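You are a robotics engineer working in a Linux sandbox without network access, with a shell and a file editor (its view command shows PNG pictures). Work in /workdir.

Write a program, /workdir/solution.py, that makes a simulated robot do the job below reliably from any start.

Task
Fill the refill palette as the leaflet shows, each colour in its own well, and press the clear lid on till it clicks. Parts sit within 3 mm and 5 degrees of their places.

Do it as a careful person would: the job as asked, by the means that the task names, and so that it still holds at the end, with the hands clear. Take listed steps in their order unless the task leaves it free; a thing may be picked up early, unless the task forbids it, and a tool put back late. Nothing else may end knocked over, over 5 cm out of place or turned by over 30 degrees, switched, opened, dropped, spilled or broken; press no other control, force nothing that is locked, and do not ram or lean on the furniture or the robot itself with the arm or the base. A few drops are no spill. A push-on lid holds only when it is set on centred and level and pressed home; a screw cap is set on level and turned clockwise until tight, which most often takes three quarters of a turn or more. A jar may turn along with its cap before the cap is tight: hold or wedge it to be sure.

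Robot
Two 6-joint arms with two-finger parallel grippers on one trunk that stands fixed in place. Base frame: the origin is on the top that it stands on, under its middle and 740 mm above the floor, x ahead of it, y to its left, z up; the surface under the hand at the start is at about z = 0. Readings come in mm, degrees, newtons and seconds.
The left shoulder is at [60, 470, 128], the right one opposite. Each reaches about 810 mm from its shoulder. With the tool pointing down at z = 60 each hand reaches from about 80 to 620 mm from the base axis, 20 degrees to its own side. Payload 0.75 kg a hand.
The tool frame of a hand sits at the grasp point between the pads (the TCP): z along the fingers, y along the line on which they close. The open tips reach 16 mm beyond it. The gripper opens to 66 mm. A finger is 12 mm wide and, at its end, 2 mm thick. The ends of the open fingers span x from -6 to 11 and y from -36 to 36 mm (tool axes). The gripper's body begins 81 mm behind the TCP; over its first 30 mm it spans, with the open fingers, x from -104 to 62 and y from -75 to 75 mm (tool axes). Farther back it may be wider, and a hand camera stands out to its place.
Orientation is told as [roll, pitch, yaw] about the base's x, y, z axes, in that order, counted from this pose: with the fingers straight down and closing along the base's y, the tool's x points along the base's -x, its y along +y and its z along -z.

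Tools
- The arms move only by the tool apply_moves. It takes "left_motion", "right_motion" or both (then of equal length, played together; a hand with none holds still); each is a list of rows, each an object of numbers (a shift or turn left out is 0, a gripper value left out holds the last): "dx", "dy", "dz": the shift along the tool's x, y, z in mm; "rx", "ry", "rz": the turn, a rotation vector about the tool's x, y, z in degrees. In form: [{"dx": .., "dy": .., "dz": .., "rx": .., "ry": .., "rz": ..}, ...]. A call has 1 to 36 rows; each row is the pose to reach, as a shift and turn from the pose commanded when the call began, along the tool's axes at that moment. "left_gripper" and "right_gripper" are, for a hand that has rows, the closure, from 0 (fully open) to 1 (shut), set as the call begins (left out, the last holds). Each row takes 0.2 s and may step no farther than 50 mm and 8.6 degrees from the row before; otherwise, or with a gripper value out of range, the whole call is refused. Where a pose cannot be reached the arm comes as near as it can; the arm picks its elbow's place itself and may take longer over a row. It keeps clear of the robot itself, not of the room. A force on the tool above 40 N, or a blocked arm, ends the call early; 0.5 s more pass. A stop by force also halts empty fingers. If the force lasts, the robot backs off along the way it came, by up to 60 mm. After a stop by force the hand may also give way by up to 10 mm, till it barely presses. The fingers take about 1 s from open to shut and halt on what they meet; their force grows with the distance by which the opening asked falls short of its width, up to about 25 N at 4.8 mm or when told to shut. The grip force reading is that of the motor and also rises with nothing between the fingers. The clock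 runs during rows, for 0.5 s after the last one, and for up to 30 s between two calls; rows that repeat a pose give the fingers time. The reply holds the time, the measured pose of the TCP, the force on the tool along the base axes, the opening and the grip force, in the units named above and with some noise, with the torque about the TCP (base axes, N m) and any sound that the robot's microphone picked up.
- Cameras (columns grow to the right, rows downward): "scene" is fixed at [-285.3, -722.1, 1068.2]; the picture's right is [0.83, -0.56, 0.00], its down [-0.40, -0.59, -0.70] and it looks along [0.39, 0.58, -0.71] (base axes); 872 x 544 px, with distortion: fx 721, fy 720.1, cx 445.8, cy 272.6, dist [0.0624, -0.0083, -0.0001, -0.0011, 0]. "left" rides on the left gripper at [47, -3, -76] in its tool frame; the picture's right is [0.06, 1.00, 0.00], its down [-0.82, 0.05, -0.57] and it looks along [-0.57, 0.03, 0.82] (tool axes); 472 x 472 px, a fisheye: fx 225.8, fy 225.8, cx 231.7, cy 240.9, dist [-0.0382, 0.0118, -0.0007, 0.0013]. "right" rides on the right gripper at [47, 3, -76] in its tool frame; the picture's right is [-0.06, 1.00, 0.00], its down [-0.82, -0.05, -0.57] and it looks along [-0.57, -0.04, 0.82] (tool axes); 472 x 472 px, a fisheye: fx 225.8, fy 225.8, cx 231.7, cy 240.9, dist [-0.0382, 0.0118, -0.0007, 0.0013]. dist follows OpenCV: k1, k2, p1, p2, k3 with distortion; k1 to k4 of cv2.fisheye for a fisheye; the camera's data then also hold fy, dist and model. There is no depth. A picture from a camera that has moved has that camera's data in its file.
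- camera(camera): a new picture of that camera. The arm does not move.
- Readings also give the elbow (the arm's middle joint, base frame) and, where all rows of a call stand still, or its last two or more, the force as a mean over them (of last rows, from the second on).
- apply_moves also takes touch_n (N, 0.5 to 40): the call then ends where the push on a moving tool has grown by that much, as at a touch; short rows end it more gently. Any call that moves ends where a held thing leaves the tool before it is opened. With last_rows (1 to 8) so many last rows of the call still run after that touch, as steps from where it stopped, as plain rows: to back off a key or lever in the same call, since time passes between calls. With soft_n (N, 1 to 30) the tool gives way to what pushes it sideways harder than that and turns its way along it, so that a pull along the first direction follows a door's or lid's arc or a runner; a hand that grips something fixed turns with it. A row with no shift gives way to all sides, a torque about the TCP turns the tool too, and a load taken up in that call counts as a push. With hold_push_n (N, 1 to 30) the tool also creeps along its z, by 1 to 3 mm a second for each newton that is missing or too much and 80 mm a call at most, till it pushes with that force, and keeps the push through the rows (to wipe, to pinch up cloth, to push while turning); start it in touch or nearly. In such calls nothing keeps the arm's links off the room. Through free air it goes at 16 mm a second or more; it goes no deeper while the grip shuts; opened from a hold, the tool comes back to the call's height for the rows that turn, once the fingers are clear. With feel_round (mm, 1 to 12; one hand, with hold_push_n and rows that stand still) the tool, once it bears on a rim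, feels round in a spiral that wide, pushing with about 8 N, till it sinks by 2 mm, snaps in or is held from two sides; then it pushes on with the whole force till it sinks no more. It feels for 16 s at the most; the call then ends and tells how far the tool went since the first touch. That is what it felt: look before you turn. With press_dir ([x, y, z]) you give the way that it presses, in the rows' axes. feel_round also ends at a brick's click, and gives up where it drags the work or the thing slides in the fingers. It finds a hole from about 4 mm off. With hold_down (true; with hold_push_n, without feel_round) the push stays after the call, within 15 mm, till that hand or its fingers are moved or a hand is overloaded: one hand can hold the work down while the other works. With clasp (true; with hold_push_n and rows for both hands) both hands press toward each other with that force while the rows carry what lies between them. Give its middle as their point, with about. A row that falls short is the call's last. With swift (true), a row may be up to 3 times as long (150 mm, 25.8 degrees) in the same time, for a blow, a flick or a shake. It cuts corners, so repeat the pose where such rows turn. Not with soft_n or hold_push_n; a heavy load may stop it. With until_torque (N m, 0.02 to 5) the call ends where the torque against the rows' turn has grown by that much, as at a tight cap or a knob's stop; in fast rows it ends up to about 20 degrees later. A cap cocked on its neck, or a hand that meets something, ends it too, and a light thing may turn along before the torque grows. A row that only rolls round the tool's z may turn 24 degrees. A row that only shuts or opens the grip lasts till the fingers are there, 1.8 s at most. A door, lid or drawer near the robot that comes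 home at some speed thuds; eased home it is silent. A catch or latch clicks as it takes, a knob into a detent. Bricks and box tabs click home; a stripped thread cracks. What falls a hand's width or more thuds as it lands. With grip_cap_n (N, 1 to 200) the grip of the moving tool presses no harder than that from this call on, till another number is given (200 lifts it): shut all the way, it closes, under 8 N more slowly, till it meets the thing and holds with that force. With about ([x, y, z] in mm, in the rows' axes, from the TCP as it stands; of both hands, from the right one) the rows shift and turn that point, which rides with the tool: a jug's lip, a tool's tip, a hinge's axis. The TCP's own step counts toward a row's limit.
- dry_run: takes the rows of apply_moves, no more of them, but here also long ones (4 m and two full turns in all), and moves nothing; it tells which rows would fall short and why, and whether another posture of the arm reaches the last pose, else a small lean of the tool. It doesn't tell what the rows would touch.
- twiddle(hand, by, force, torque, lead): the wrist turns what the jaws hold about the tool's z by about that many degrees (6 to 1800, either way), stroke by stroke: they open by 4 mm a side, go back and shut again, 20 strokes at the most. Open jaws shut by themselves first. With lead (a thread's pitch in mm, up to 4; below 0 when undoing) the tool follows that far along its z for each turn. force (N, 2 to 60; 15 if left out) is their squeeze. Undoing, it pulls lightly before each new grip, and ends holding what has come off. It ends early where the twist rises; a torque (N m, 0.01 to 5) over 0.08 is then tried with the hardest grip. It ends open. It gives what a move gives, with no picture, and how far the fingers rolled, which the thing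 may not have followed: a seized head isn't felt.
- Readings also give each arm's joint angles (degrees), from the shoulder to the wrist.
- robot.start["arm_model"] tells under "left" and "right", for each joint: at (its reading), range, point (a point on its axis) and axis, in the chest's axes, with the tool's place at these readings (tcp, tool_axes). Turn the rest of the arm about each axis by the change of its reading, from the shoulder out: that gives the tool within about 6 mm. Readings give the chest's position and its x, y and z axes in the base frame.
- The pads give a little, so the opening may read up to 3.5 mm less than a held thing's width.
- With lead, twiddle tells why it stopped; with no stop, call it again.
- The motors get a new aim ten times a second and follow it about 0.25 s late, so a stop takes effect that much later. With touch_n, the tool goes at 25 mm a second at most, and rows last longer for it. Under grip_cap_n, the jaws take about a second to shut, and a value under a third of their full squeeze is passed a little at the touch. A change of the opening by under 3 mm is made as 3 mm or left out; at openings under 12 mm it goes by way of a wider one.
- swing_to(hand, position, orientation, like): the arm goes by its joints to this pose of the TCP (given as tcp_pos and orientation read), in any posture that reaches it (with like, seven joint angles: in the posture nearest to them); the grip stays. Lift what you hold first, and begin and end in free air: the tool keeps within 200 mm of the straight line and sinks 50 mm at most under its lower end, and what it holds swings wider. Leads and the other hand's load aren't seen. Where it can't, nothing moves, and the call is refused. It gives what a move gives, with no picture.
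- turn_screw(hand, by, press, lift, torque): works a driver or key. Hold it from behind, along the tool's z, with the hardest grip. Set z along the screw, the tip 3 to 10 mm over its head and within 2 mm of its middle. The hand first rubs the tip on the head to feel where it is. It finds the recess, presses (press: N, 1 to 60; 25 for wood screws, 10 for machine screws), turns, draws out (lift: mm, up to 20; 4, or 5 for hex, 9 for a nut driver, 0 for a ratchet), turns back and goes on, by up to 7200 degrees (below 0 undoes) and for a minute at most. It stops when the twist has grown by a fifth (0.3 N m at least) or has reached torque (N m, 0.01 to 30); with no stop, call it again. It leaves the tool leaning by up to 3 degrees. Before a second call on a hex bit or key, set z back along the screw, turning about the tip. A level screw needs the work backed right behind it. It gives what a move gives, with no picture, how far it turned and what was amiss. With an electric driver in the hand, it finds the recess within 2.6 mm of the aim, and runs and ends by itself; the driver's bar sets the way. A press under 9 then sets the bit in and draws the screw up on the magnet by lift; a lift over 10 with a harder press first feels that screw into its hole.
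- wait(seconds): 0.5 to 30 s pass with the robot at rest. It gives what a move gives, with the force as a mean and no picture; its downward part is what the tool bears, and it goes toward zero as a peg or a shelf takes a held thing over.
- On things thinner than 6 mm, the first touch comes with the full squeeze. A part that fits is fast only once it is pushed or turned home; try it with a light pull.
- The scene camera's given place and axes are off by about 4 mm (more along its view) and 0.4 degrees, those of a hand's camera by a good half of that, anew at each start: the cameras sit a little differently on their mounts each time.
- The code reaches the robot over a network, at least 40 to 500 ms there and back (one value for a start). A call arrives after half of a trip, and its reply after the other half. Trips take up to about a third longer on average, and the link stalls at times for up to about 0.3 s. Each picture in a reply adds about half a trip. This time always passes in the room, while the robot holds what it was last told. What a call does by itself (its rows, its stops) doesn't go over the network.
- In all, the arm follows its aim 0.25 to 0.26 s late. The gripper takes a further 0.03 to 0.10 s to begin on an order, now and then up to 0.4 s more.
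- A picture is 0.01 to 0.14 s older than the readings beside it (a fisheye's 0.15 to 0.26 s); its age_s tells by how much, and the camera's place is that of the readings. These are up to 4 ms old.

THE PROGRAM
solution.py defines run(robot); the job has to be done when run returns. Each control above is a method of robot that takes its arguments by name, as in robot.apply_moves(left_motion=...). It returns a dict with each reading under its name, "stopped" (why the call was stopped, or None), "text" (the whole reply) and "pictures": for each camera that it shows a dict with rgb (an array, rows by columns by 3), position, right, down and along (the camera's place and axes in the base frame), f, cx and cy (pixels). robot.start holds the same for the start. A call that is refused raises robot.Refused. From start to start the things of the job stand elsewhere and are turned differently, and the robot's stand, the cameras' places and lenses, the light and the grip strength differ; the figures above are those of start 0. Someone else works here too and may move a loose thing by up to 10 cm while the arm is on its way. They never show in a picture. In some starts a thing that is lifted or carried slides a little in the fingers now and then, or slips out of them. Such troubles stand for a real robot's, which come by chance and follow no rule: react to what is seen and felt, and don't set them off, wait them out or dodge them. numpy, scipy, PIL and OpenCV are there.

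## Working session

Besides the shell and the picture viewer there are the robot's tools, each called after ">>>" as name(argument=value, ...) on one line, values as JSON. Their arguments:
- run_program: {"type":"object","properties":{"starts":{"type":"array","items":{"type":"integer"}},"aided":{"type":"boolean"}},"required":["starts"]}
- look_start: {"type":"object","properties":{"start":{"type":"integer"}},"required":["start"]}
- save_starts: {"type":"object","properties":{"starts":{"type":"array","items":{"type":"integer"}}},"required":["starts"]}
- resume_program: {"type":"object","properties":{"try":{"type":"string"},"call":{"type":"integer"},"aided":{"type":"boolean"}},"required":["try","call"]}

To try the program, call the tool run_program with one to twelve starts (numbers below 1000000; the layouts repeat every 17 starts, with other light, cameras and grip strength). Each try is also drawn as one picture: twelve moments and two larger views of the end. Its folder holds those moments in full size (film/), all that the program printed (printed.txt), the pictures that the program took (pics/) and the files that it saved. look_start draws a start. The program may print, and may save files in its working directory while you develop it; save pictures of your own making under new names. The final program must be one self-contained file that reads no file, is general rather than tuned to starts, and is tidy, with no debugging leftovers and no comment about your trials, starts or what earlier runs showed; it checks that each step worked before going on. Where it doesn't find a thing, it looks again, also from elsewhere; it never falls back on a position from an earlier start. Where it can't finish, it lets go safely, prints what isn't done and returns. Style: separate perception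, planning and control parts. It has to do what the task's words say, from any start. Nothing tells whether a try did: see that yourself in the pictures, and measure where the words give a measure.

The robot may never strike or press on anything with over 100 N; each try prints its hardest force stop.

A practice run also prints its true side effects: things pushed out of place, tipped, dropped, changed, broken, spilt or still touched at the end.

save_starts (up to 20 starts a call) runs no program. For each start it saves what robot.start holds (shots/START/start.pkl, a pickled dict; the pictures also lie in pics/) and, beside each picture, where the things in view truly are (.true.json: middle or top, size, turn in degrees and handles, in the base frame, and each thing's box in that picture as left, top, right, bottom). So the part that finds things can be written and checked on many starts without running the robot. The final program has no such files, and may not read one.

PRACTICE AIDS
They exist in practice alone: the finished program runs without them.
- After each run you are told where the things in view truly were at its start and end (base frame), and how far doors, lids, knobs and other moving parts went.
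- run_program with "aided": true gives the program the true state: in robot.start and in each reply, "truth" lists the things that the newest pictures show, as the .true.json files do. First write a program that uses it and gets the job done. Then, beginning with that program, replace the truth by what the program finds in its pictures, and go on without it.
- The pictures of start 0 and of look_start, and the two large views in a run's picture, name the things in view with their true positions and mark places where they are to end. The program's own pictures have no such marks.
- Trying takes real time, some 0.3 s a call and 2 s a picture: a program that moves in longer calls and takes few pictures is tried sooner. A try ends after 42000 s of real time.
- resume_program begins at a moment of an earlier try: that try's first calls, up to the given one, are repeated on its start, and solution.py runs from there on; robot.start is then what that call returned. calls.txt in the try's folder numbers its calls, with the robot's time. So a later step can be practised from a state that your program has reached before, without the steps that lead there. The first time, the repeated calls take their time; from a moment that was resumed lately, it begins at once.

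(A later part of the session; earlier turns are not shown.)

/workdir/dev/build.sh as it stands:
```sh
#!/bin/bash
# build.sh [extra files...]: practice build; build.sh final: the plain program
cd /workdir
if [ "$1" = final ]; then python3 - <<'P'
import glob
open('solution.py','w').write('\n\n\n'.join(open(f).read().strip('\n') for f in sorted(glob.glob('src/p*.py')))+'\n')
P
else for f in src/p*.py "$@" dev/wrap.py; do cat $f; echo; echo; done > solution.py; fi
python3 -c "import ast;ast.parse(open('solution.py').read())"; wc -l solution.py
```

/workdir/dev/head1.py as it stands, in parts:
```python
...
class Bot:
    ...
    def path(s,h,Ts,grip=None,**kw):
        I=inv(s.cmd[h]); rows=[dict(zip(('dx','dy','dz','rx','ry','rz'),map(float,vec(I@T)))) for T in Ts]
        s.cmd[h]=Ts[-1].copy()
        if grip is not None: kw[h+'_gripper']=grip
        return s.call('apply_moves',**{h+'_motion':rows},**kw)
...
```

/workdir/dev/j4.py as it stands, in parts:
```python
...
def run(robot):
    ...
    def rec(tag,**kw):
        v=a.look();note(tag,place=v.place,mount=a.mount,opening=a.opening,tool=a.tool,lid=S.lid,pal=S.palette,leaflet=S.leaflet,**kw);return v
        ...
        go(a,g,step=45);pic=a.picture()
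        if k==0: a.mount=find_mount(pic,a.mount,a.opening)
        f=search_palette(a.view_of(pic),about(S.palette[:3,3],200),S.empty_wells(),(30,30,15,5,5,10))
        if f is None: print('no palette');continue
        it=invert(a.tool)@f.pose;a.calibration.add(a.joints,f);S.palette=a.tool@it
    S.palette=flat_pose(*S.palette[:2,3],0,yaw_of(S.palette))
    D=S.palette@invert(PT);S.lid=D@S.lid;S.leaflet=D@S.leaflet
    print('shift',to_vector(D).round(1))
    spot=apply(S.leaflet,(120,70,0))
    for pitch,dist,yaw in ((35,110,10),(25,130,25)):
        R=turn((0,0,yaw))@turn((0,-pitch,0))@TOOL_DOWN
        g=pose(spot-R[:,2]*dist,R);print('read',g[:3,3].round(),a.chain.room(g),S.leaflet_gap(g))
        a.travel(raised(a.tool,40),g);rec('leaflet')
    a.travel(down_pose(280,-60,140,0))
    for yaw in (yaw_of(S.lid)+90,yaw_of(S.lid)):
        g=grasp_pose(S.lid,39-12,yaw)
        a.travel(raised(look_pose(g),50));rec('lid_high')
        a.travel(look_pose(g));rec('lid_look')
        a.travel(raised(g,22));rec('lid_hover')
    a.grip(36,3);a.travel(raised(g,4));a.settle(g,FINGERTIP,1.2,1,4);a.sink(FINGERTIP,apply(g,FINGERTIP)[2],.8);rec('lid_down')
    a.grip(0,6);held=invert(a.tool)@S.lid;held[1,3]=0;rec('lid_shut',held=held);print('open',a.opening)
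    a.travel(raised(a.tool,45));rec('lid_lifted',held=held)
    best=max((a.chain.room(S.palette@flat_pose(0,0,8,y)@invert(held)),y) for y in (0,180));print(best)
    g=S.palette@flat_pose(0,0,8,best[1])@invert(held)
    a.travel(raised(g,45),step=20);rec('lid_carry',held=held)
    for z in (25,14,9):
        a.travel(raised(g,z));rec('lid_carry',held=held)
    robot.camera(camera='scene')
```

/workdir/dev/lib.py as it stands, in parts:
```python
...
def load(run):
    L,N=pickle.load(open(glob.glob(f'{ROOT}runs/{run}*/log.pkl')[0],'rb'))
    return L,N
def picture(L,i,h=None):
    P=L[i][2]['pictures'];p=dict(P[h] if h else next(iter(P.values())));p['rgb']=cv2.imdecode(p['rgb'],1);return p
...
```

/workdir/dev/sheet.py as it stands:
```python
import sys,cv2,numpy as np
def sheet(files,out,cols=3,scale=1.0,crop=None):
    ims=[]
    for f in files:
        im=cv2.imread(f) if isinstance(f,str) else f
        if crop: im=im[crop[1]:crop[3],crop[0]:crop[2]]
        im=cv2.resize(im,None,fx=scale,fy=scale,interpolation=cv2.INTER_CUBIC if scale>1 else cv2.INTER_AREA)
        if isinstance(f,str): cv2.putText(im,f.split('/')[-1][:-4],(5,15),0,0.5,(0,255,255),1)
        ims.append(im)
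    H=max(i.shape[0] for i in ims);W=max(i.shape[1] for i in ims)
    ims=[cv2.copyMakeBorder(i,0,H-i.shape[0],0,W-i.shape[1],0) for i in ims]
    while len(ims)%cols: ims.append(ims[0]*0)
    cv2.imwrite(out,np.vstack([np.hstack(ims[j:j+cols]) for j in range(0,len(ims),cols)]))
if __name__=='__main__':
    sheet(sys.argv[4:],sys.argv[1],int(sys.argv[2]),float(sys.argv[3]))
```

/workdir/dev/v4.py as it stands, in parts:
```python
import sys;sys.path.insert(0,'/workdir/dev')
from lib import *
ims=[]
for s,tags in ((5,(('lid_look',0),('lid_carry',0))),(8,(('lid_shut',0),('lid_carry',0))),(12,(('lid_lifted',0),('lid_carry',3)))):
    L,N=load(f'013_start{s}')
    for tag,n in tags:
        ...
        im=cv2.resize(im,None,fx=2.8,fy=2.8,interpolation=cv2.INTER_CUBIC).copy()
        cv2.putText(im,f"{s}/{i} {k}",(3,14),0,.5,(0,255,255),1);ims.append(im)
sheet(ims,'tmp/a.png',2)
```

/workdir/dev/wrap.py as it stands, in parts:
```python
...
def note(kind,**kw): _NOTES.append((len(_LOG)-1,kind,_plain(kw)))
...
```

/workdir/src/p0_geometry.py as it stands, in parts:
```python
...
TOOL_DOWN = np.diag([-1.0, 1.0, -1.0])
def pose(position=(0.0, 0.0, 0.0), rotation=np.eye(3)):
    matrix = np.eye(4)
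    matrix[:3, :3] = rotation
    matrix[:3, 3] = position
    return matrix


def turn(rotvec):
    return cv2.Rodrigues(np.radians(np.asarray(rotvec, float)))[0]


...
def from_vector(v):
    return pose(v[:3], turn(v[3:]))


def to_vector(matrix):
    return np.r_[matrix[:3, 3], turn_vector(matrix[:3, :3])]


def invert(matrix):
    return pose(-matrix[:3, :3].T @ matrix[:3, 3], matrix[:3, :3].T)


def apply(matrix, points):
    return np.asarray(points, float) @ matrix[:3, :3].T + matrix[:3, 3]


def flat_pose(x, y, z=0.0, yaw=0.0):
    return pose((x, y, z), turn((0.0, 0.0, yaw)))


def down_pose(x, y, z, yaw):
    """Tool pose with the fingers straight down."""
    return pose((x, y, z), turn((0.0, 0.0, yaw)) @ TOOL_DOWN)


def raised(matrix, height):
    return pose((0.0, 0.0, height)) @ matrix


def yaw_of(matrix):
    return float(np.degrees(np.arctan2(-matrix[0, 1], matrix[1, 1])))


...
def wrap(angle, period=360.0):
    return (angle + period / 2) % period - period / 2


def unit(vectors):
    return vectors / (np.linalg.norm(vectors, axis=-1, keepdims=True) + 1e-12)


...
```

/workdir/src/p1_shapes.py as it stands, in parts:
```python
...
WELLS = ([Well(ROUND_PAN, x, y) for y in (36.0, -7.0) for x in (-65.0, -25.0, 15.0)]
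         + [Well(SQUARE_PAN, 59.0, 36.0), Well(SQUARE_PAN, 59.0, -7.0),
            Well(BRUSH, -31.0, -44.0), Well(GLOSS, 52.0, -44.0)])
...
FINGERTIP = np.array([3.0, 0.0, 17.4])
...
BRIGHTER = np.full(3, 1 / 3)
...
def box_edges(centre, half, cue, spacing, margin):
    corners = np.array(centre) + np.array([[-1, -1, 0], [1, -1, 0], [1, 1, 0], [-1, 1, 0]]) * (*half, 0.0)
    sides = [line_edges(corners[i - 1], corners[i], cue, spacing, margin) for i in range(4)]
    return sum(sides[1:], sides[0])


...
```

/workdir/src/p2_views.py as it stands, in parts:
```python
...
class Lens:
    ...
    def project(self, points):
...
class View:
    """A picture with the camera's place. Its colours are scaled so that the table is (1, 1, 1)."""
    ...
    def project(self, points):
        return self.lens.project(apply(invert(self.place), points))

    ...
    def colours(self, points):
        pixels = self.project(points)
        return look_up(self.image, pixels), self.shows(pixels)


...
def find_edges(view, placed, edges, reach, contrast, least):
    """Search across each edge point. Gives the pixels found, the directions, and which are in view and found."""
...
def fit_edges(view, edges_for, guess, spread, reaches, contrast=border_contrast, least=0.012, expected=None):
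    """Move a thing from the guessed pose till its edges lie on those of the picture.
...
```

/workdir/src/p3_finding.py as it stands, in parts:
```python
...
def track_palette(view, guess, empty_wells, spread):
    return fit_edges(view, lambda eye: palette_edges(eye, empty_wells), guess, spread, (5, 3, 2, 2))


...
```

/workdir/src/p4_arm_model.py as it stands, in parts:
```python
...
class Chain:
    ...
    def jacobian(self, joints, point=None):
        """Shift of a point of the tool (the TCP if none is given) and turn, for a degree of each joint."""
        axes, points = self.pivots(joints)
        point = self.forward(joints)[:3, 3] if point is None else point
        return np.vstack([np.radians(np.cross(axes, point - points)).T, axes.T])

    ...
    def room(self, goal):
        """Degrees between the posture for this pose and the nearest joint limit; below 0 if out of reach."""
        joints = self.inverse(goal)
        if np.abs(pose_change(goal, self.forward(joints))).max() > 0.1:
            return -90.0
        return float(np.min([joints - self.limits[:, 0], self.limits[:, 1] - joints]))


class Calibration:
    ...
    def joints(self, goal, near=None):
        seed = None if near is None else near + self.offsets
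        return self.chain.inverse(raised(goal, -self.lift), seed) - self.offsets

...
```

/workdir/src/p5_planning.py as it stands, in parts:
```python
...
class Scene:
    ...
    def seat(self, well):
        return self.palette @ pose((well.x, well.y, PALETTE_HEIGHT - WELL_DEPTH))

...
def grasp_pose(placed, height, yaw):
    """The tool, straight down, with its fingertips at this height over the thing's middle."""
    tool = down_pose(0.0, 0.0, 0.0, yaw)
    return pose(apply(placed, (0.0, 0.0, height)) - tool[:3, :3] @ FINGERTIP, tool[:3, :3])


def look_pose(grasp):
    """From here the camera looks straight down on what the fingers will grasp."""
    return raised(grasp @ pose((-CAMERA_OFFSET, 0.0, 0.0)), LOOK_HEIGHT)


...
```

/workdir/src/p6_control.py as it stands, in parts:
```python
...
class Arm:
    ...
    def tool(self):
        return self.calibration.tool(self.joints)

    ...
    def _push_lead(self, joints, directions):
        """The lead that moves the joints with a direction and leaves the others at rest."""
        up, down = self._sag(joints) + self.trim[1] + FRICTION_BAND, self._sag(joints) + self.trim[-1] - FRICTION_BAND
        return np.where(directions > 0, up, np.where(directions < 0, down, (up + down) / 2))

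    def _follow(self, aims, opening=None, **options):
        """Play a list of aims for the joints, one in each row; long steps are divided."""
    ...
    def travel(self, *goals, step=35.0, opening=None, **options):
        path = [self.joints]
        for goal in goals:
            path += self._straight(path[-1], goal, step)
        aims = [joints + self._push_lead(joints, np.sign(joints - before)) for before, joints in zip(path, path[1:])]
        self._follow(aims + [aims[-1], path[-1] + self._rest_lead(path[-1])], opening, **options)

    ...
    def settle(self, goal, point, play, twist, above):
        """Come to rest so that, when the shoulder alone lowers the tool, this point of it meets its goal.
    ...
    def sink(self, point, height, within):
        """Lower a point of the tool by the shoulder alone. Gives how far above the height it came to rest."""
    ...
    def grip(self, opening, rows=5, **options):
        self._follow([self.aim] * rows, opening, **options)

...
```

View /workdir/tmp/a.png

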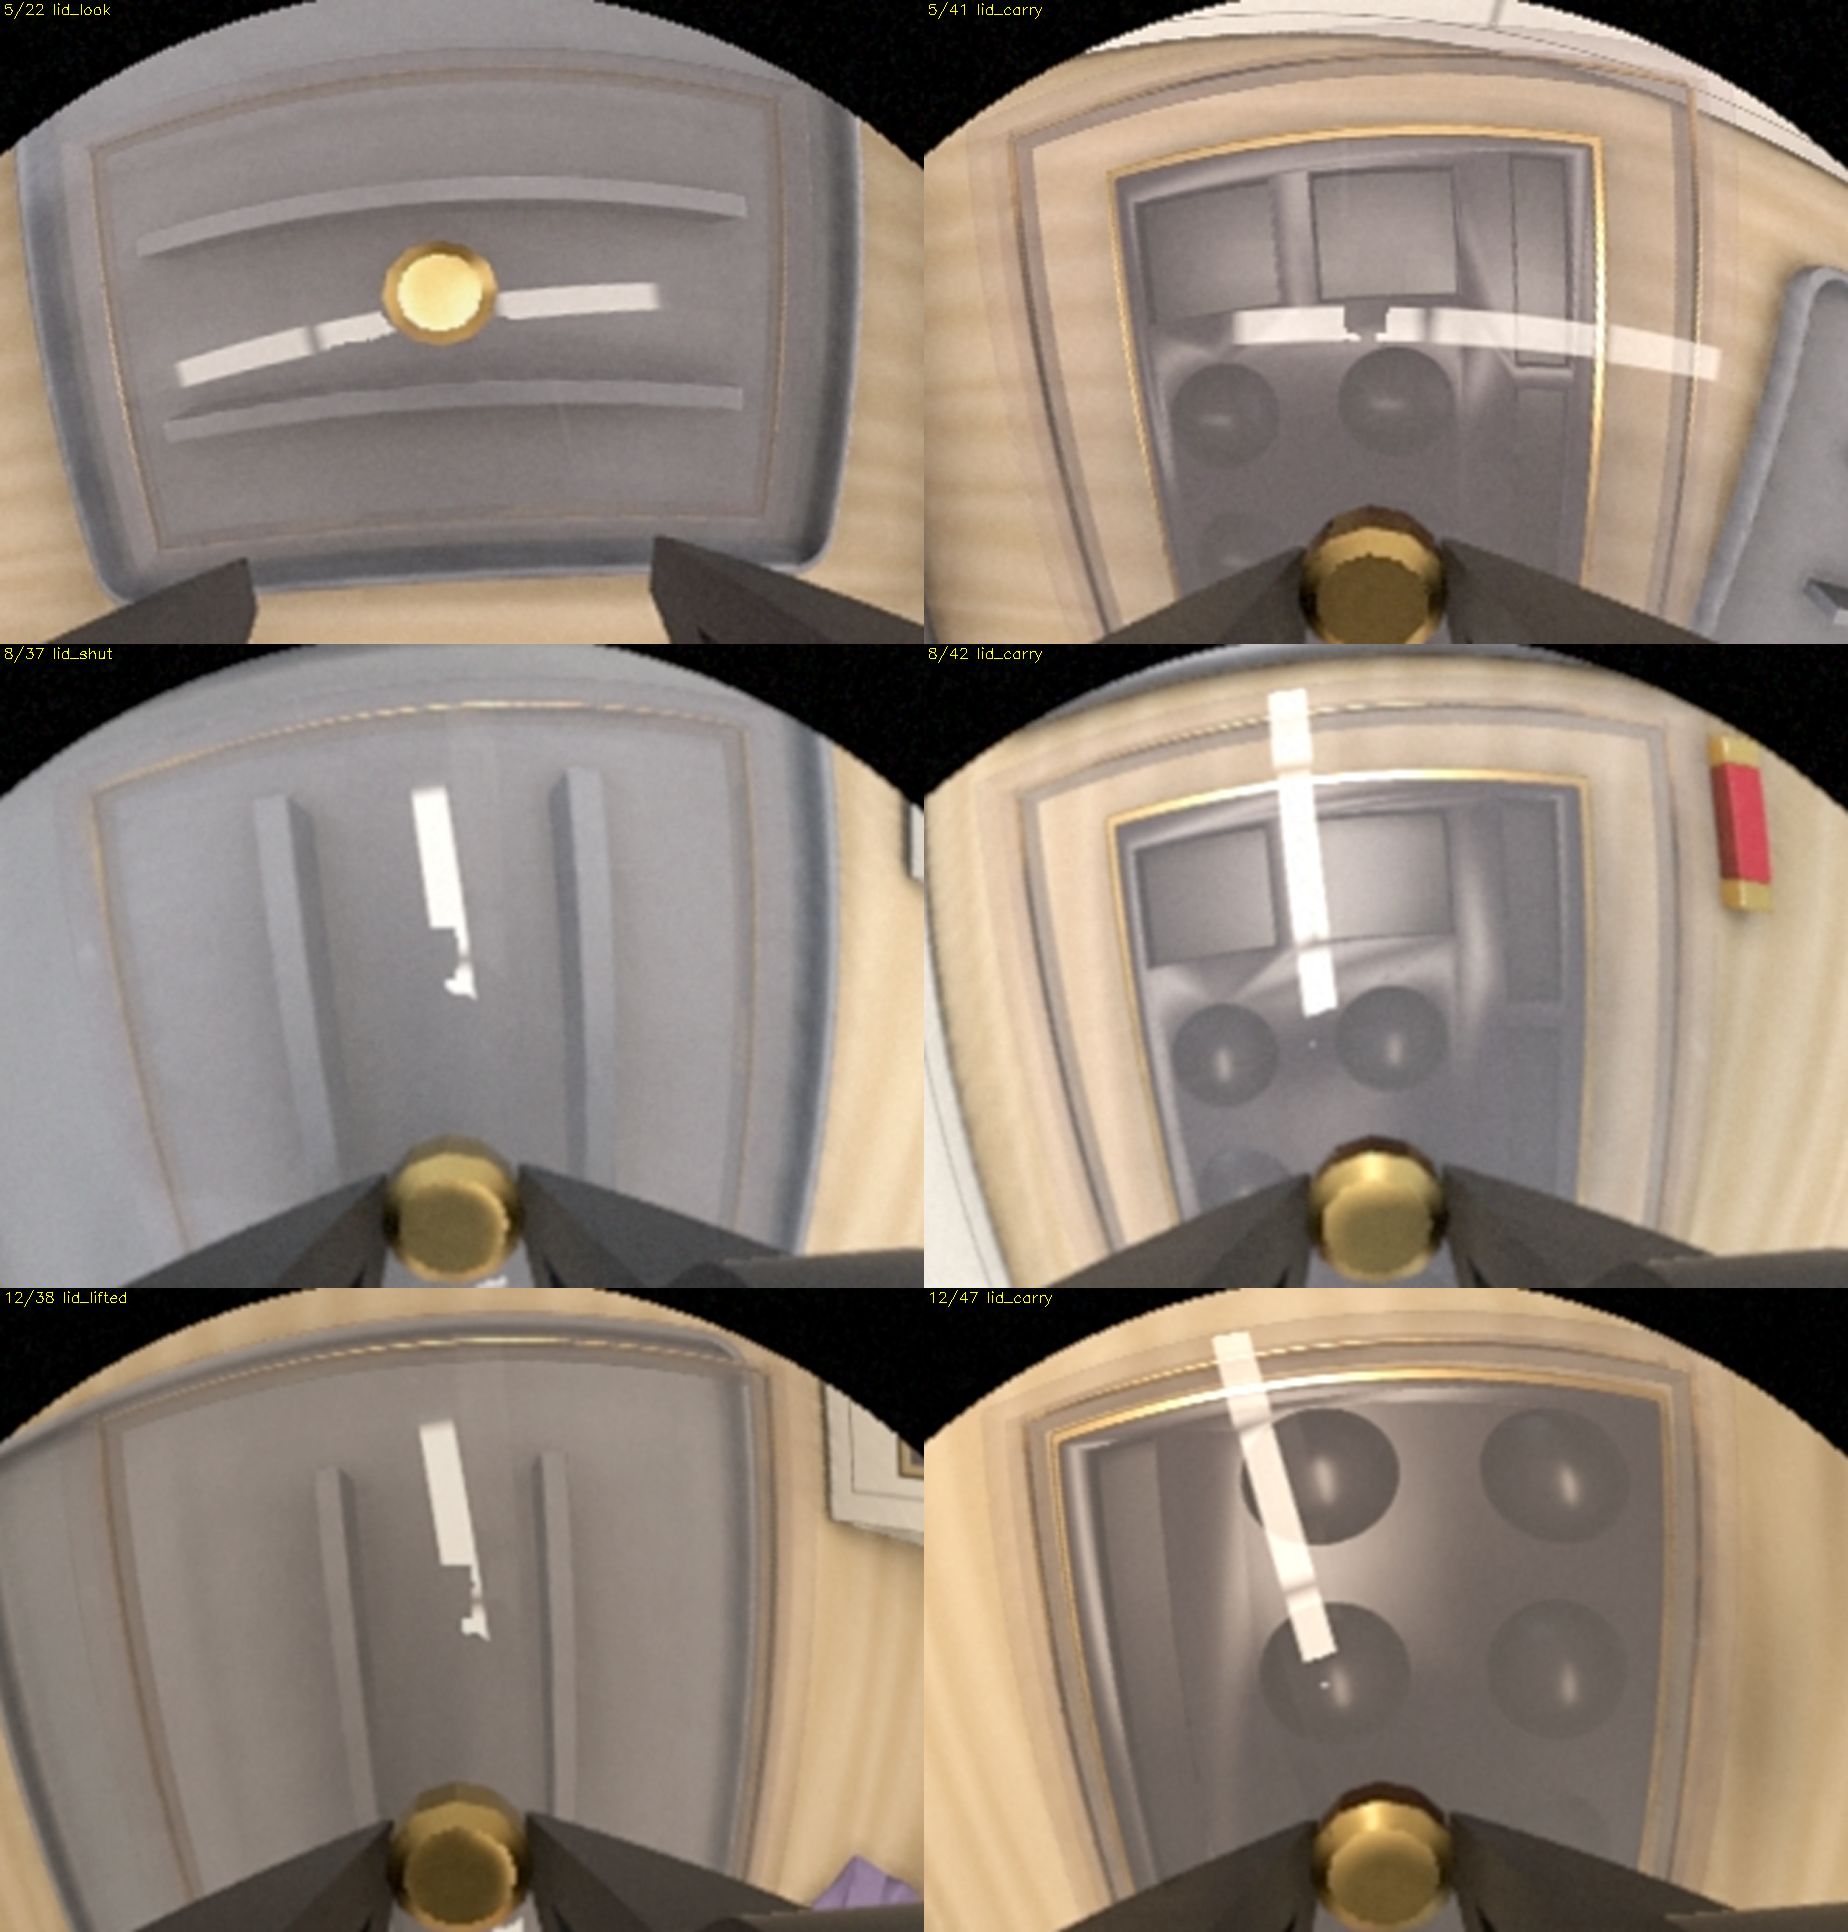

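```bash
cd /workdir && cat > dev/v5.py <<'E'
import sys;sys.path.insert(0,'/workdir/dev')
from lib import *
GOLD=np.array([1.0,0.3,-1.0])
def gold_edges(half,z): return box_edges((0,0,z),half,GOLD,3.,4.)
rows=[]
for s in (1,5,8,12):
    L,N=load(f'013_start{s}')
    for i,k,d in N:
        if not k.startswith('lid'): continue
        v=View(picture(L,i),d['place'],d['mount'],d['opening'])
        G=d['tool']@d['held'] if 'held' in d else d['lid']
        f=fit_edges(v,lambda e:gold_edges((89,62),1.),G,(4,4,3,1.5,1.5,2),(5,3,2,2),line_contrast,.01)
        print(s,i,k,to_vector(invert(G)@f.pose),round(f.support,2),f.count,f.doubt)
        if k in('lid_look','lid_shut','lid_carry') and s in (5,8):
            strips=[]
            for a,b in (((-89,-62),(89,-62)),((89,-62),(89,62)),((89,62),(-89,62)),((-89,62),(-89,-62))):
                a,b=np.array(a,float),np.array(b,float);t=unit(b-a);n=np.array([t[1],-t[0]])
                u=np.arange(0,np.linalg.norm(b-a),.5);w=np.arange(-10,15,.25)
                P=a+u[None,:,None]*t+w[:,None,None]*n;P=np.concatenate([P,np.ones(P.shape[:2]+(1,))],-1)
                c,sn=v.colours(apply(f.pose,P));c=c*sn[...,None];m=np.percentile(c[sn].mean(-1),80) if sn.any() else 1
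                im=(np.clip((c/m*np.array([1.1,1,.85])-.45)/.7,0,1)*255).astype(np.uint8)[...,::-1].copy();im[40,:8]=(0,255,0);im[32,:4]=(0,255,0);im[-1]=0;strips.append(im)
            r=np.hstack(strips).copy();cv2.putText(r,f'{s}/{i} {k}',(20,12),0,.4,(0,255,255),1);rows.append(r)
cv2.imwrite('tmp/a.png',cv2.resize(np.vstack(rows),None,fx=1.4,fy=1.2))
E
python3 dev/v5.py
```

```text
1 20 lid_high [ 0.16  1.13  1.64  0.46 -0.49  0.63] 0.74 143 [0.35 0.22 0.28 0.5  0.52 0.13]
1 22 lid_look [ 0.14  0.74  2.22  0.27 -0.15  0.49] 0.58 111 [0.41 0.22 0.19 0.32 0.48 0.14]
1 24 lid_hover [-0.6  -0.4   2.89  0.49  0.03  0.53] 1.0 150 [0.32 0.11 0.15 0.23 0.31 0.1 ]
1 26 lid_high [ 0.29 -0.03 -0.57  0.64 -0.01  0.32] 0.91 175 [0.31 0.2  0.28 0.55 0.45 0.12]
1 28 lid_look [ 0.51 -0.29  0.4   0.25  0.05  0.33] 0.85 110 [0.44 0.23 0.29 0.58 0.4  0.15]
1 30 lid_hover [-0.8   0.11  1.82  0.03 -0.52  0.43] 0.86 139 [0.18 0.18 0.15 0.3  0.19 0.12]
1 34 lid_down [-0.78  0.34  2.41  0.2  -0.39  0.5 ] 0.96 126 [0.16 0.26 0.12 0.35 0.15 0.14]
1 36 lid_shut [-0.9   0.09  2.5   0.41 -0.36  0.43] 0.97 119 [0.16 0.35 0.13 0.49 0.17 0.16]
1 38 lid_lifted [-1.21 -0.77  0.51  0.14 -0.02  0.52] 0.58 73 [1.19 1.65 2.67 1.19 0.9  0.48]
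1 41 lid_carry [-1.49  0.14  3.76 -0.02  0.06  0.43] 0.29 36 [0.34 0.81 0.22 0.68 0.22 0.44]
1 43 lid_carry [-1.48  1.04  3.44 -0.32  0.34  0.83] 0.2 25 [0.29 1.2  1.32 1.13 0.91 0.47]
1 45 lid_carry [-1.41  1.04  4.09 -0.38 -0.21  0.82] 0.2 24 [0.31 1.11 1.19 1.08 0.85 0.44]
1 47 lid_carry [-4.06  3.25 -0.55  0.36 -1.31  0.45] 0.55 69 [0.28 0.39 0.18 0.63 0.24 0.17]
5 20 lid_high [0.03 2.3  0.47 0.28 0.   0.54] 0.71 137 [0.45 0.22 0.29 0.5  0.68 0.16]
5 22 lid_look [0.76 2.56 1.41 0.04 0.67 0.19] 0.67 128 [0.4  0.19 0.19 0.32 0.46 0.13]
5 24 lid_hover [-0.01  1.05  2.31  0.39  0.09  0.4 ] 0.99 149 [0.32 0.1  0.15 0.22 0.29 0.1 ]
5 26 lid_high [-0.72  1.8  -0.55  0.43  0.46  0.41] 0.89 170 [0.33 0.2  0.27 0.54 0.47 0.12]
5 28 lid_look [-0.28  1.99  0.88  0.14  0.32  0.24] 0.78 101 [0.42 0.27 0.26 0.64 0.4  0.15]
5 30 lid_hover [-0.24  2.11  1.64 -0.01  0.06  0.36] 0.87 141 [0.18 0.18 0.14 0.31 0.17 0.12]
5 34 lid_down [-0.42  2.24  1.91 -0.18  0.18  0.28] 0.95 126 [0.16 0.26 0.11 0.37 0.14 0.13]
5 36 lid_shut [-0.39  0.17  2.21 -0.16  0.23  0.29] 0.94 118 [0.17 0.35 0.13 0.53 0.15 0.14]
5 38 lid_lifted [-0.99 -0.89  0.51 -0.1   0.23  0.35] 0.54 68 [1.19 1.71 2.65 1.2  0.88 0.5 ]
5 41 lid_carry [-0.28  0.48  4.33 -0.63  0.22  0.09] 0.3 38 [0.33 1.19 1.27 1.17 0.96 0.5 ]
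5 43 lid_carry [-0.01  0.76  3.38 -0.12  0.69  0.65] 0.17 21 [0.87 1.22 1.63 1.44 1.12 0.66]
5 45 lid_carry [-2.26  1.93  1.08 -0.12 -0.17  0.12] 0.21 27 [1.3  1.55 2.69 1.19 1.02 0.51]
5 47 lid_carry [-3.2   2.98 -1.53  0.46 -0.3   0.24] 0.6 77 [0.4  0.5  0.17 0.85 0.21 0.17]
8 20 lid_high [ 1.24  4.2   0.66 -0.2  -0.01  0.83] 0.75 144 [0.35 0.23 0.29 0.6  0.52 0.14]
8 22 lid_look [ 0.43  3.52  0.38 -0.    0.45  0.6 ] 0.66 127 [0.43 0.22 0.2  0.35 0.5  0.14]
8 24 lid_hover [ 0.03  2.16  1.42  0.11 -0.16  0.83] 1.0 149 [0.33 0.11 0.16 0.24 0.31 0.1 ]
8 26 lid_high [ 0.51  3.74 -0.14 -0.54 -0.59  0.88] 0.85 163 [0.31 0.22 0.28 0.65 0.42 0.12]
8 28 lid_look [ 0.71  3.   -0.41  0.41  0.05  1.  ] 0.64 87 [0.51 0.29 0.37 0.71 0.44 0.17]
8 30 lid_hover [-0.06  3.03  0.68 -0.01 -0.04  0.93] 0.83 134 [0.18 0.19 0.16 0.31 0.19 0.12]
8 35 lid_down [-0.45  2.66  1.16 -0.27 -0.06  0.89] 0.96 127 [0.17 0.26 0.13 0.36 0.16 0.14]
8 37 lid_shut [-0.56 -0.02  1.24 -0.5  -0.09  0.94] 0.97 118 [0.16 0.36 0.14 0.51 0.17 0.16]
8 39 lid_lifted [-0.84 -0.64  0.38 -0.09  0.38  0.79] 0.54 67 [1.17 1.64 2.68 1.2  0.91 0.48]
8 42 lid_carry [-2.26 -0.07  0.5   0.11  0.2   0.49] 0.08 10 [1.53 2.14 2.75 1.38 1.43 0.91]
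8 44 lid_carry [-2.25  1.06  0.81 -0.07 -0.26  0.98] 0.15 18 [1.29 1.51 2.71 1.21 1.07 0.53]
8 46 lid_carry [-2.28  1.13  0.83 -0.31 -0.56  0.93] 0.23 28 [1.28 1.48 2.71 1.24 1.1  0.55]
8 48 lid_carry [ 2.31  1.64 -0.   -0.45 -0.96 -0.02] 0.34 42 [1.17 1.53 2.73 1.27 1.14 0.49]
12 20 lid_high [ 0.16  1.13  1.64  0.46 -0.49  0.63] 0.74 143 [0.35 0.22 0.28 0.5  0.52 0.13]
12 22 lid_look [ 0.14  0.74  2.22  0.27 -0.15  0.49] 0.58 111 [0.41 0.22 0.19 0.32 0.48 0.14]
12 24 lid_hover [-0.6  -0.4   2.89  0.49  0.03  0.53] 1.0 150 [0.32 0.11 0.15 0.23 0.31 0.1 ]
12 26 lid_high [ 0.29 -0.03 -0.57  0.64 -0.01  0.32] 0.91 175 [0.31 0.2  0.28 0.55 0.45 0.12]
12 28 lid_look [ 0.51 -0.29  0.4   0.25  0.05  0.33] 0.85 110 [0.44 0.23 0.29 0.58 0.4  0.15]
12 30 lid_hover [-0.8   0.11  1.82  0.03 -0.52  0.43] 0.86 139 [0.18 0.18 0.15 0.3  0.19 0.12]
12 34 lid_down [-0.78  0.34  2.41  0.2  -0.39  0.5 ] 0.96 126 [0.16 0.26 0.12 0.35 0.15 0.14]
12 36 lid_shut [-0.9   0.09  2.5   0.41 -0.36  0.43] 0.97 119 [0.16 0.35 0.13 0.49 0.17 0.16]
12 38 lid_lifted [-1.21 -0.77  0.51  0.14 -0.02  0.52] 0.58 73 [1.19 1.65 2.67 1.19 0.9  0.48]
12 41 lid_carry [-1.49  0.14  3.76 -0.02  0.06  0.43] 0.29 36 [0.34 0.81 0.22 0.68 0.22 0.44]
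12 43 lid_carry [-1.48  1.04  3.44 -0.32  0.34  0.83] 0.2 25 [0.29 1.2  1.32 1.13 0.91 0.47]
12 45 lid_carry [-1.41  1.04  4.09 -0.38 -0.21  0.82] 0.2 24 [0.31 1.11 1.19 1.08 0.85 0.44]
12 47 lid_carry [-4.06  3.25 -0.55  0.36 -1.31  0.45] 0.55 69 [0.28 0.39 0.18 0.63 0.24 0.17]
```

View /workdir/tmp/a.png

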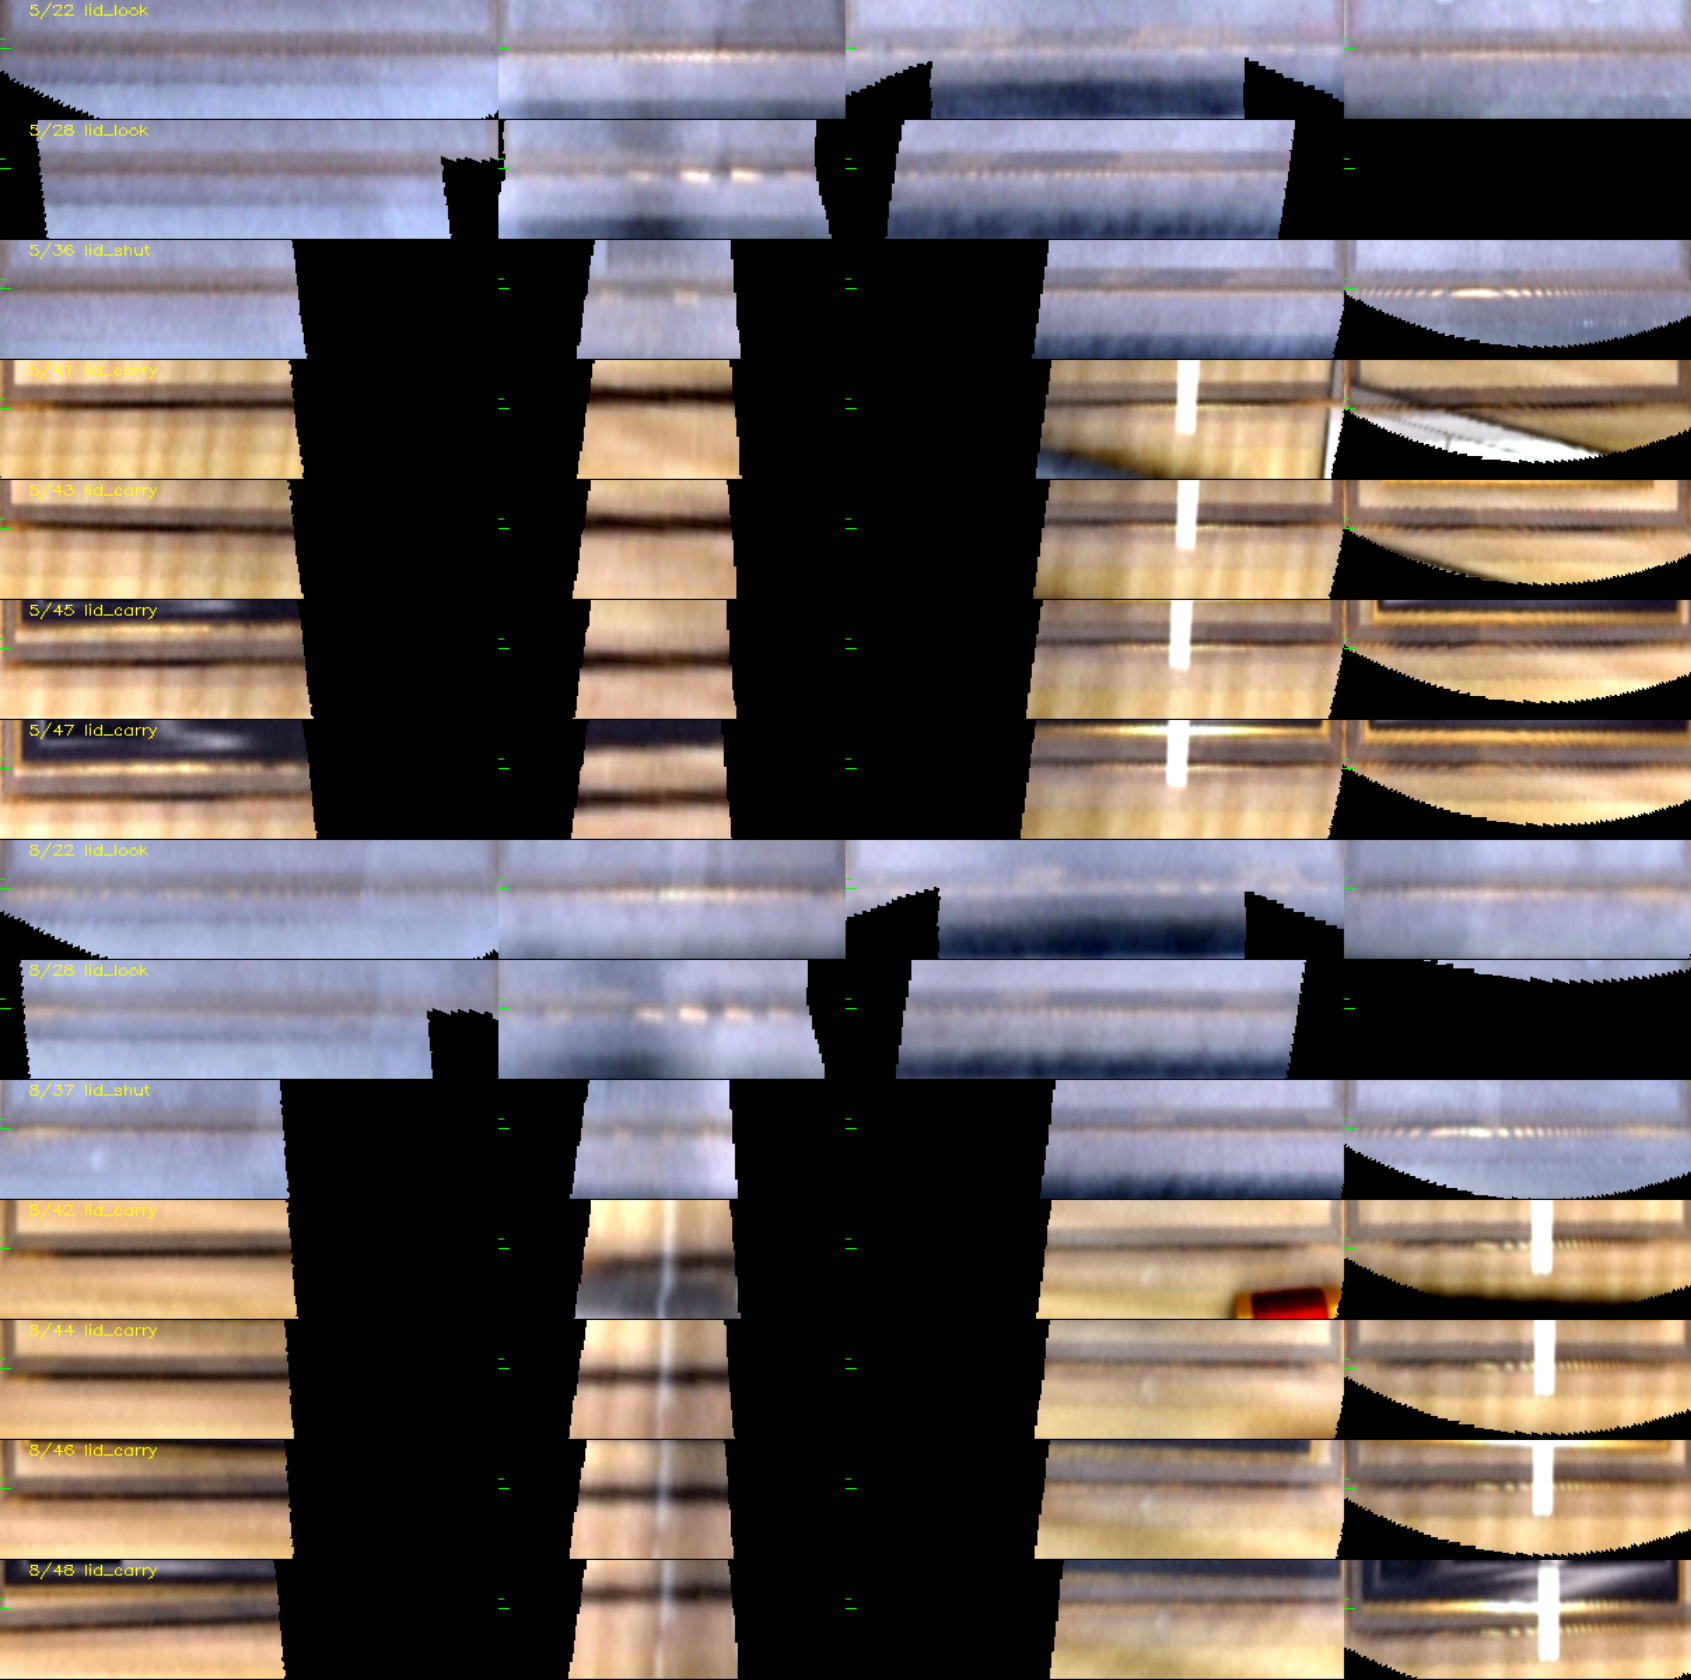

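```bash
cd /workdir && sed -i "s#glob.glob(f'{ROOT}runs/{run}\*/log.pkl')\[0\]#f'{ROOT}runs/{run}/log.pkl'#" dev/lib.py && grep -n "def load" -A2 dev/lib.py && cat > dev/v6.py <<'E'
import sys;sys.path.insert(0,'/workdir/dev')
from lib import *
GOLD=np.array([1.0,0.0,-0.8])
V=[]
for s in (1,5,8,12):
    L,N=load(f'013_start{s}')
    for i,k,d in N:
        if not k.startswith('lid'): continue
        v=View(picture(L,i),d['place'],d['mount'],d['opening'])
        V.append((s,i,k,v,d['tool']@d['held'] if 'held' in d else d['lid']))
def measure(v,G,half,z,cue,con,least):
    f=fit_edges(v,lambda e:box_edges((0,0,z),half,cue,3.,4.),G,(4,4,3,1.5,1.5,2),(4,3,2,2),con,least)
    e=box_edges((0,0,z),half,cue,3.,4.);found,across,iv,good=find_edges(v,f.pose,e,2,con,least)
    good&=np.abs(((v.project(apply(f.pose,e.points))-found)*across).sum(1))<1
    return f,e,found[good],across[good],good
for name,half0,z0,cue,con,least in (('gold',(89,62),2.,GOLD,line_contrast,.008),('inner',(86.5,59.5),0.,-BRIGHTER,border_contrast,.006)):
    M=[]
    for s,i,k,v,G in V:
        if k in('lid_lifted','lid_carry'): continue
        if name=='inner': G=GP[s,i]
        f,e,found,across,good=measure(v,G,half0,z0,cue,con,least);M.append((s,i,k,v,f,e,found,across,good))
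    if name=='gold': GP={(m[0],m[1]):m[4].pose for m in M}
    ss=[1,5,8,12]
    def res(x,show=False):
        r=[x[3:7]/1.0]
        for j,(s,i,k,v,f,e,found,across,good) in enumerate(M):
            P=e.points[good]*(x[0]/half0[0],x[1]/half0[1],0)+(0,0,x[2]);T=f.pose@from_vector(x[7+6*j:13+6*j])
            r.append(((v.project(apply(T,P))-found)*across).sum(1)/.8)
            r.append([(T[2,3]-8-x[3+ss.index(s)])/.5,T[2,0]*57/.3,T[2,1]*57/.3])
            if show: print(s,i,k,good.sum(),round(T[2,3],2),(T[2,:2]*57).round(2),T[:2,3].round(1),round(yaw_of(T),2),round(float(np.std(r[-2])*.8),2))
        return np.concatenate(r)
    o=least_squares(res,np.r_[half0,z0,np.zeros(4+6*len(M))],max_nfev=6);print(name,o.x[:7]);res(o.x,name=='gold')
E
python3 dev/v6.py
```

```text
19:def load(run):
20-    L,N=pickle.load(open(f'{ROOT}runs/{run}/log.pkl','rb'))
21-    return L,N
gold [87.17 60.55  5.69  0.41 -0.09 -0.66  0.34]
1 20 lid_high 160 9.16 [0.54 0.03] [ 308.8 -215.3] -90.98 0.35
1 22 lid_look 125 8.82 [-0.21  0.13] [ 308.3 -215. ] -91.38 0.22
1 24 lid_hover 148 9.21 [0.27 0.44] [ 305.8 -215.5] -91.11 0.28
1 26 lid_high 173 7.44 [-0.09  0.02] [ 307.4 -215.2] -91.25 0.27
1 28 lid_look 99 7.78 [ 0.09 -0.04] [ 308.3 -214.6] -91.32 0.18
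1 30 lid_hover 142 8.14 [ 0.2  -0.19] [ 307.8 -214.5] -91.22 0.28
1 35 lid_down 121 8.38 [ 0.36 -0.07] [ 308.  -214.2] -91.32 0.22
1 37 lid_shut 122 8.42 [ 0.26 -0.04] [ 305.6 -214.1] -91.28 0.25
5 20 lid_high 139 8.04 [-0.15  0.1 ] [ 302.4 -204.1] -89.39 0.22
5 22 lid_look 141 8.0 [-0.43  0.01] [ 302.7 -204.5] -89.65 0.22
5 24 lid_hover 150 8.52 [-0.07  0.58] [ 300.2 -204. ] -89.46 0.26
5 26 lid_high 177 7.31 [-0.2   0.17] [ 302.1 -203.3] -89.51 0.24
5 28 lid_look 117 7.84 [-0.28  0.04] [ 302.3 -203.6] -89.58 0.17
5 30 lid_hover 147 7.88 [-0.24 -0.03] [ 302.3 -203.1] -89.53 0.16
5 34 lid_down 130 7.7 [-0.31 -0.07] [ 302.4 -202.9] -89.59 0.16
5 36 lid_shut 123 8.01 [-0.36 -0.01] [ 300. -203.] -89.55 0.17
8 20 lid_high 163 8.44 [-0.07 -0.07] [ 309.2 -217.7] -87.36 0.5
8 22 lid_look 133 7.07 [-0.33 -0.06] [ 308.4 -216.7] -87.54 0.23
8 24 lid_hover 149 7.76 [0.07 0.32] [ 305.9 -216.6] -87.35 0.27
8 26 lid_high 176 7.42 [ 0.2  -0.03] [ 308.4 -217.3] -87.34 0.32
8 28 lid_look 104 6.69 [0.03 0.13] [ 307.9 -217. ] -87.23 0.24
8 30 lid_hover 146 6.99 [-0.18 -0.03] [ 307.8 -215.8] -87.26 0.25
8 35 lid_down 130 7.06 [-0.15 -0.2 ] [ 307.4 -215.5] -87.26 0.22
8 37 lid_shut 121 7.15 [-0.07 -0.24] [ 305.5 -215.4] -87.26 0.21
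12 20 lid_high 148 9.11 [0.34 0.14] [ 317.5 -207.5] -89.04 0.25
12 22 lid_look 128 8.82 [-0.18  0.13] [ 317.2 -207.6] -89.25 0.18
12 24 lid_hover 150 9.2 [-0.03  0.69] [ 315.  -206.7] -89.19 0.24
12 26 lid_high 184 7.39 [0.   0.17] [ 316.5 -207.7] -89.35 0.25
12 28 lid_look 118 7.6 [0.01 0.09] [ 316.2 -207.5] -89.4 0.15
12 30 lid_hover 147 8.14 [0.21 0.04] [ 316.5 -205.9] -89.28 0.23
12 34 lid_down 129 8.22 [0.16 0.13] [ 316.8 -205.9] -89.2 0.2
12 36 lid_shut 122 8.33 [0.13 0.2 ] [ 315.9 -205.8] -89.25 0.23
inner [83.7  57.2   5.47  0.27  0.05 -0.72  0.41]
```

```bash
cd /workdir && python3 - <<'E'
s=open('dev/j4.py').read()
i=s.index("    spot=apply(S.leaflet")
s=s[:i]+'''    a.travel(down_pose(280,-60,140,0))
    GOLD=np.array([1.0,0.0,-0.8])
    def gold(v,G,sp): return fit_edges(v,lambda e:box_edges((0,0,2.5),(89,62),GOLD,3.,4.),G,sp,(5,3,2,2),line_contrast,.008)
    yaw=yaw_of(S.lid)+(90 if abs(wrap(yaw_of(PT),180))>50 and yaw_of(PT)<0 else 0)
    g=grasp_pose(S.lid,39-12,yaw)
    a.travel(look_pose(g));v=rec('lid_look');f=gold(v,S.lid,(4,4,2,.3,.3,2));S.lid=flat_pose(*f.pose[:2,3],8,yaw_of(f.pose))
    g=grasp_pose(S.lid,39-12,yaw+wrap(yaw_of(S.lid)-yaw,90))
    a.travel(raised(g,22));rec('lid_hover')
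    a.grip(36,3);a.travel(raised(g,4));a.settle(g,FINGERTIP,1.2,1,4);a.sink(FINGERTIP,apply(g,FINGERTIP)[2],.8);rec('lid_down')
    a.grip(0,6);held=invert(a.tool)@S.lid;held[1,3]=0;v=rec('lid_shut',held=held)
    f=gold(v,a.tool@held,(2,2,1,.3,.3,1));held=invert(a.tool)@f.pose;print('held',to_vector(held@pose(rotation=TOOL_DOWN)).round(1),f.support)
    a.travel(raised(a.tool,45));rec('lid_lifted',held=held)
    best=max((a.chain.room(S.palette@flat_pose(0,0,8,y)@invert(held)),y) for y in (0,180));seat=flat_pose(0,0,8,best[1])
    for z in (45,25):
        a.travel(raised(S.palette@seat@invert(held),z),step=20);v=rec('lid_carry',held=held)
        fp=track_palette(v,S.palette,WELLS,(3,3,1,.2,.2,2));print('pal',to_vector(invert(S.palette)@fp.pose).round(1),fp.support);S.palette=fp.pose
    g=raised(S.palette@seat@invert(held),6);a.travel(raised(g,5));print(a.settle(g,held[:3,3],.5,.25,5));rec('lid_wait',held=held)
    def st(tag): print(tag,to_vector(invert(S.palette@seat)@a.tool@held).round(1),a.force,a.stopped,[l for l in a.text.split('\\n') if 'sound' in l.lower() or 'click' in l.lower()])
    st('wait');a.sink(held[:3,3],S.palette[2,3]+8+2,1.);st('sink');a.sink(held[:3,3],S.palette[2,3]+7,.5);st('sink2');rec('lid_on',held=held)
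    K=np.array([43,265,227,10,37,10.4])*1.5
    q=a.joints.copy()
    for F in (5,10,15,20,25,30,0):
        J=a.chain.jacobian(q);lead=np.degrees(J[2]*57.3e-3*-F/K)
        aim=q+a._push_lead(q,np.sign(lead)*(np.abs(lead)>.05))+lead
        a._follow([aim]*3);st('F%d'%F);note('press',aim=aim,q=a.joints,F=a.force)
        if a.stopped: break
    print(a.text)
    rec('lid_pressed',held=held)
    a.travel(raised(a.tool,3));st('pull');rec('lid_pulled',held=held)
    a.travel(raised(a.tool,-3));a.grip(40,4);a.travel(raised(a.tool,25));rec('lid_after');a.travel(look_pose(raised(a.tool,-25)));rec('lid_after')
    P=S.palette[:3,3];R=turn((0,0,b))@turn((0,-25,0))@TOOL_DOWN
    a.travel(raised(a.tool,30),pose(P-turn((0,0,b))[:,0]*130+(0,0,110),R),pose(P-turn((0,0,b))[:,0]*130+(0,0,40),R));rec('lid_side')
    robot.camera(camera='scene')
'''
open('dev/j5.py','w').write(s)
E
dev/build.sh dev/j5.py
```

```text
1085 solution.py
```

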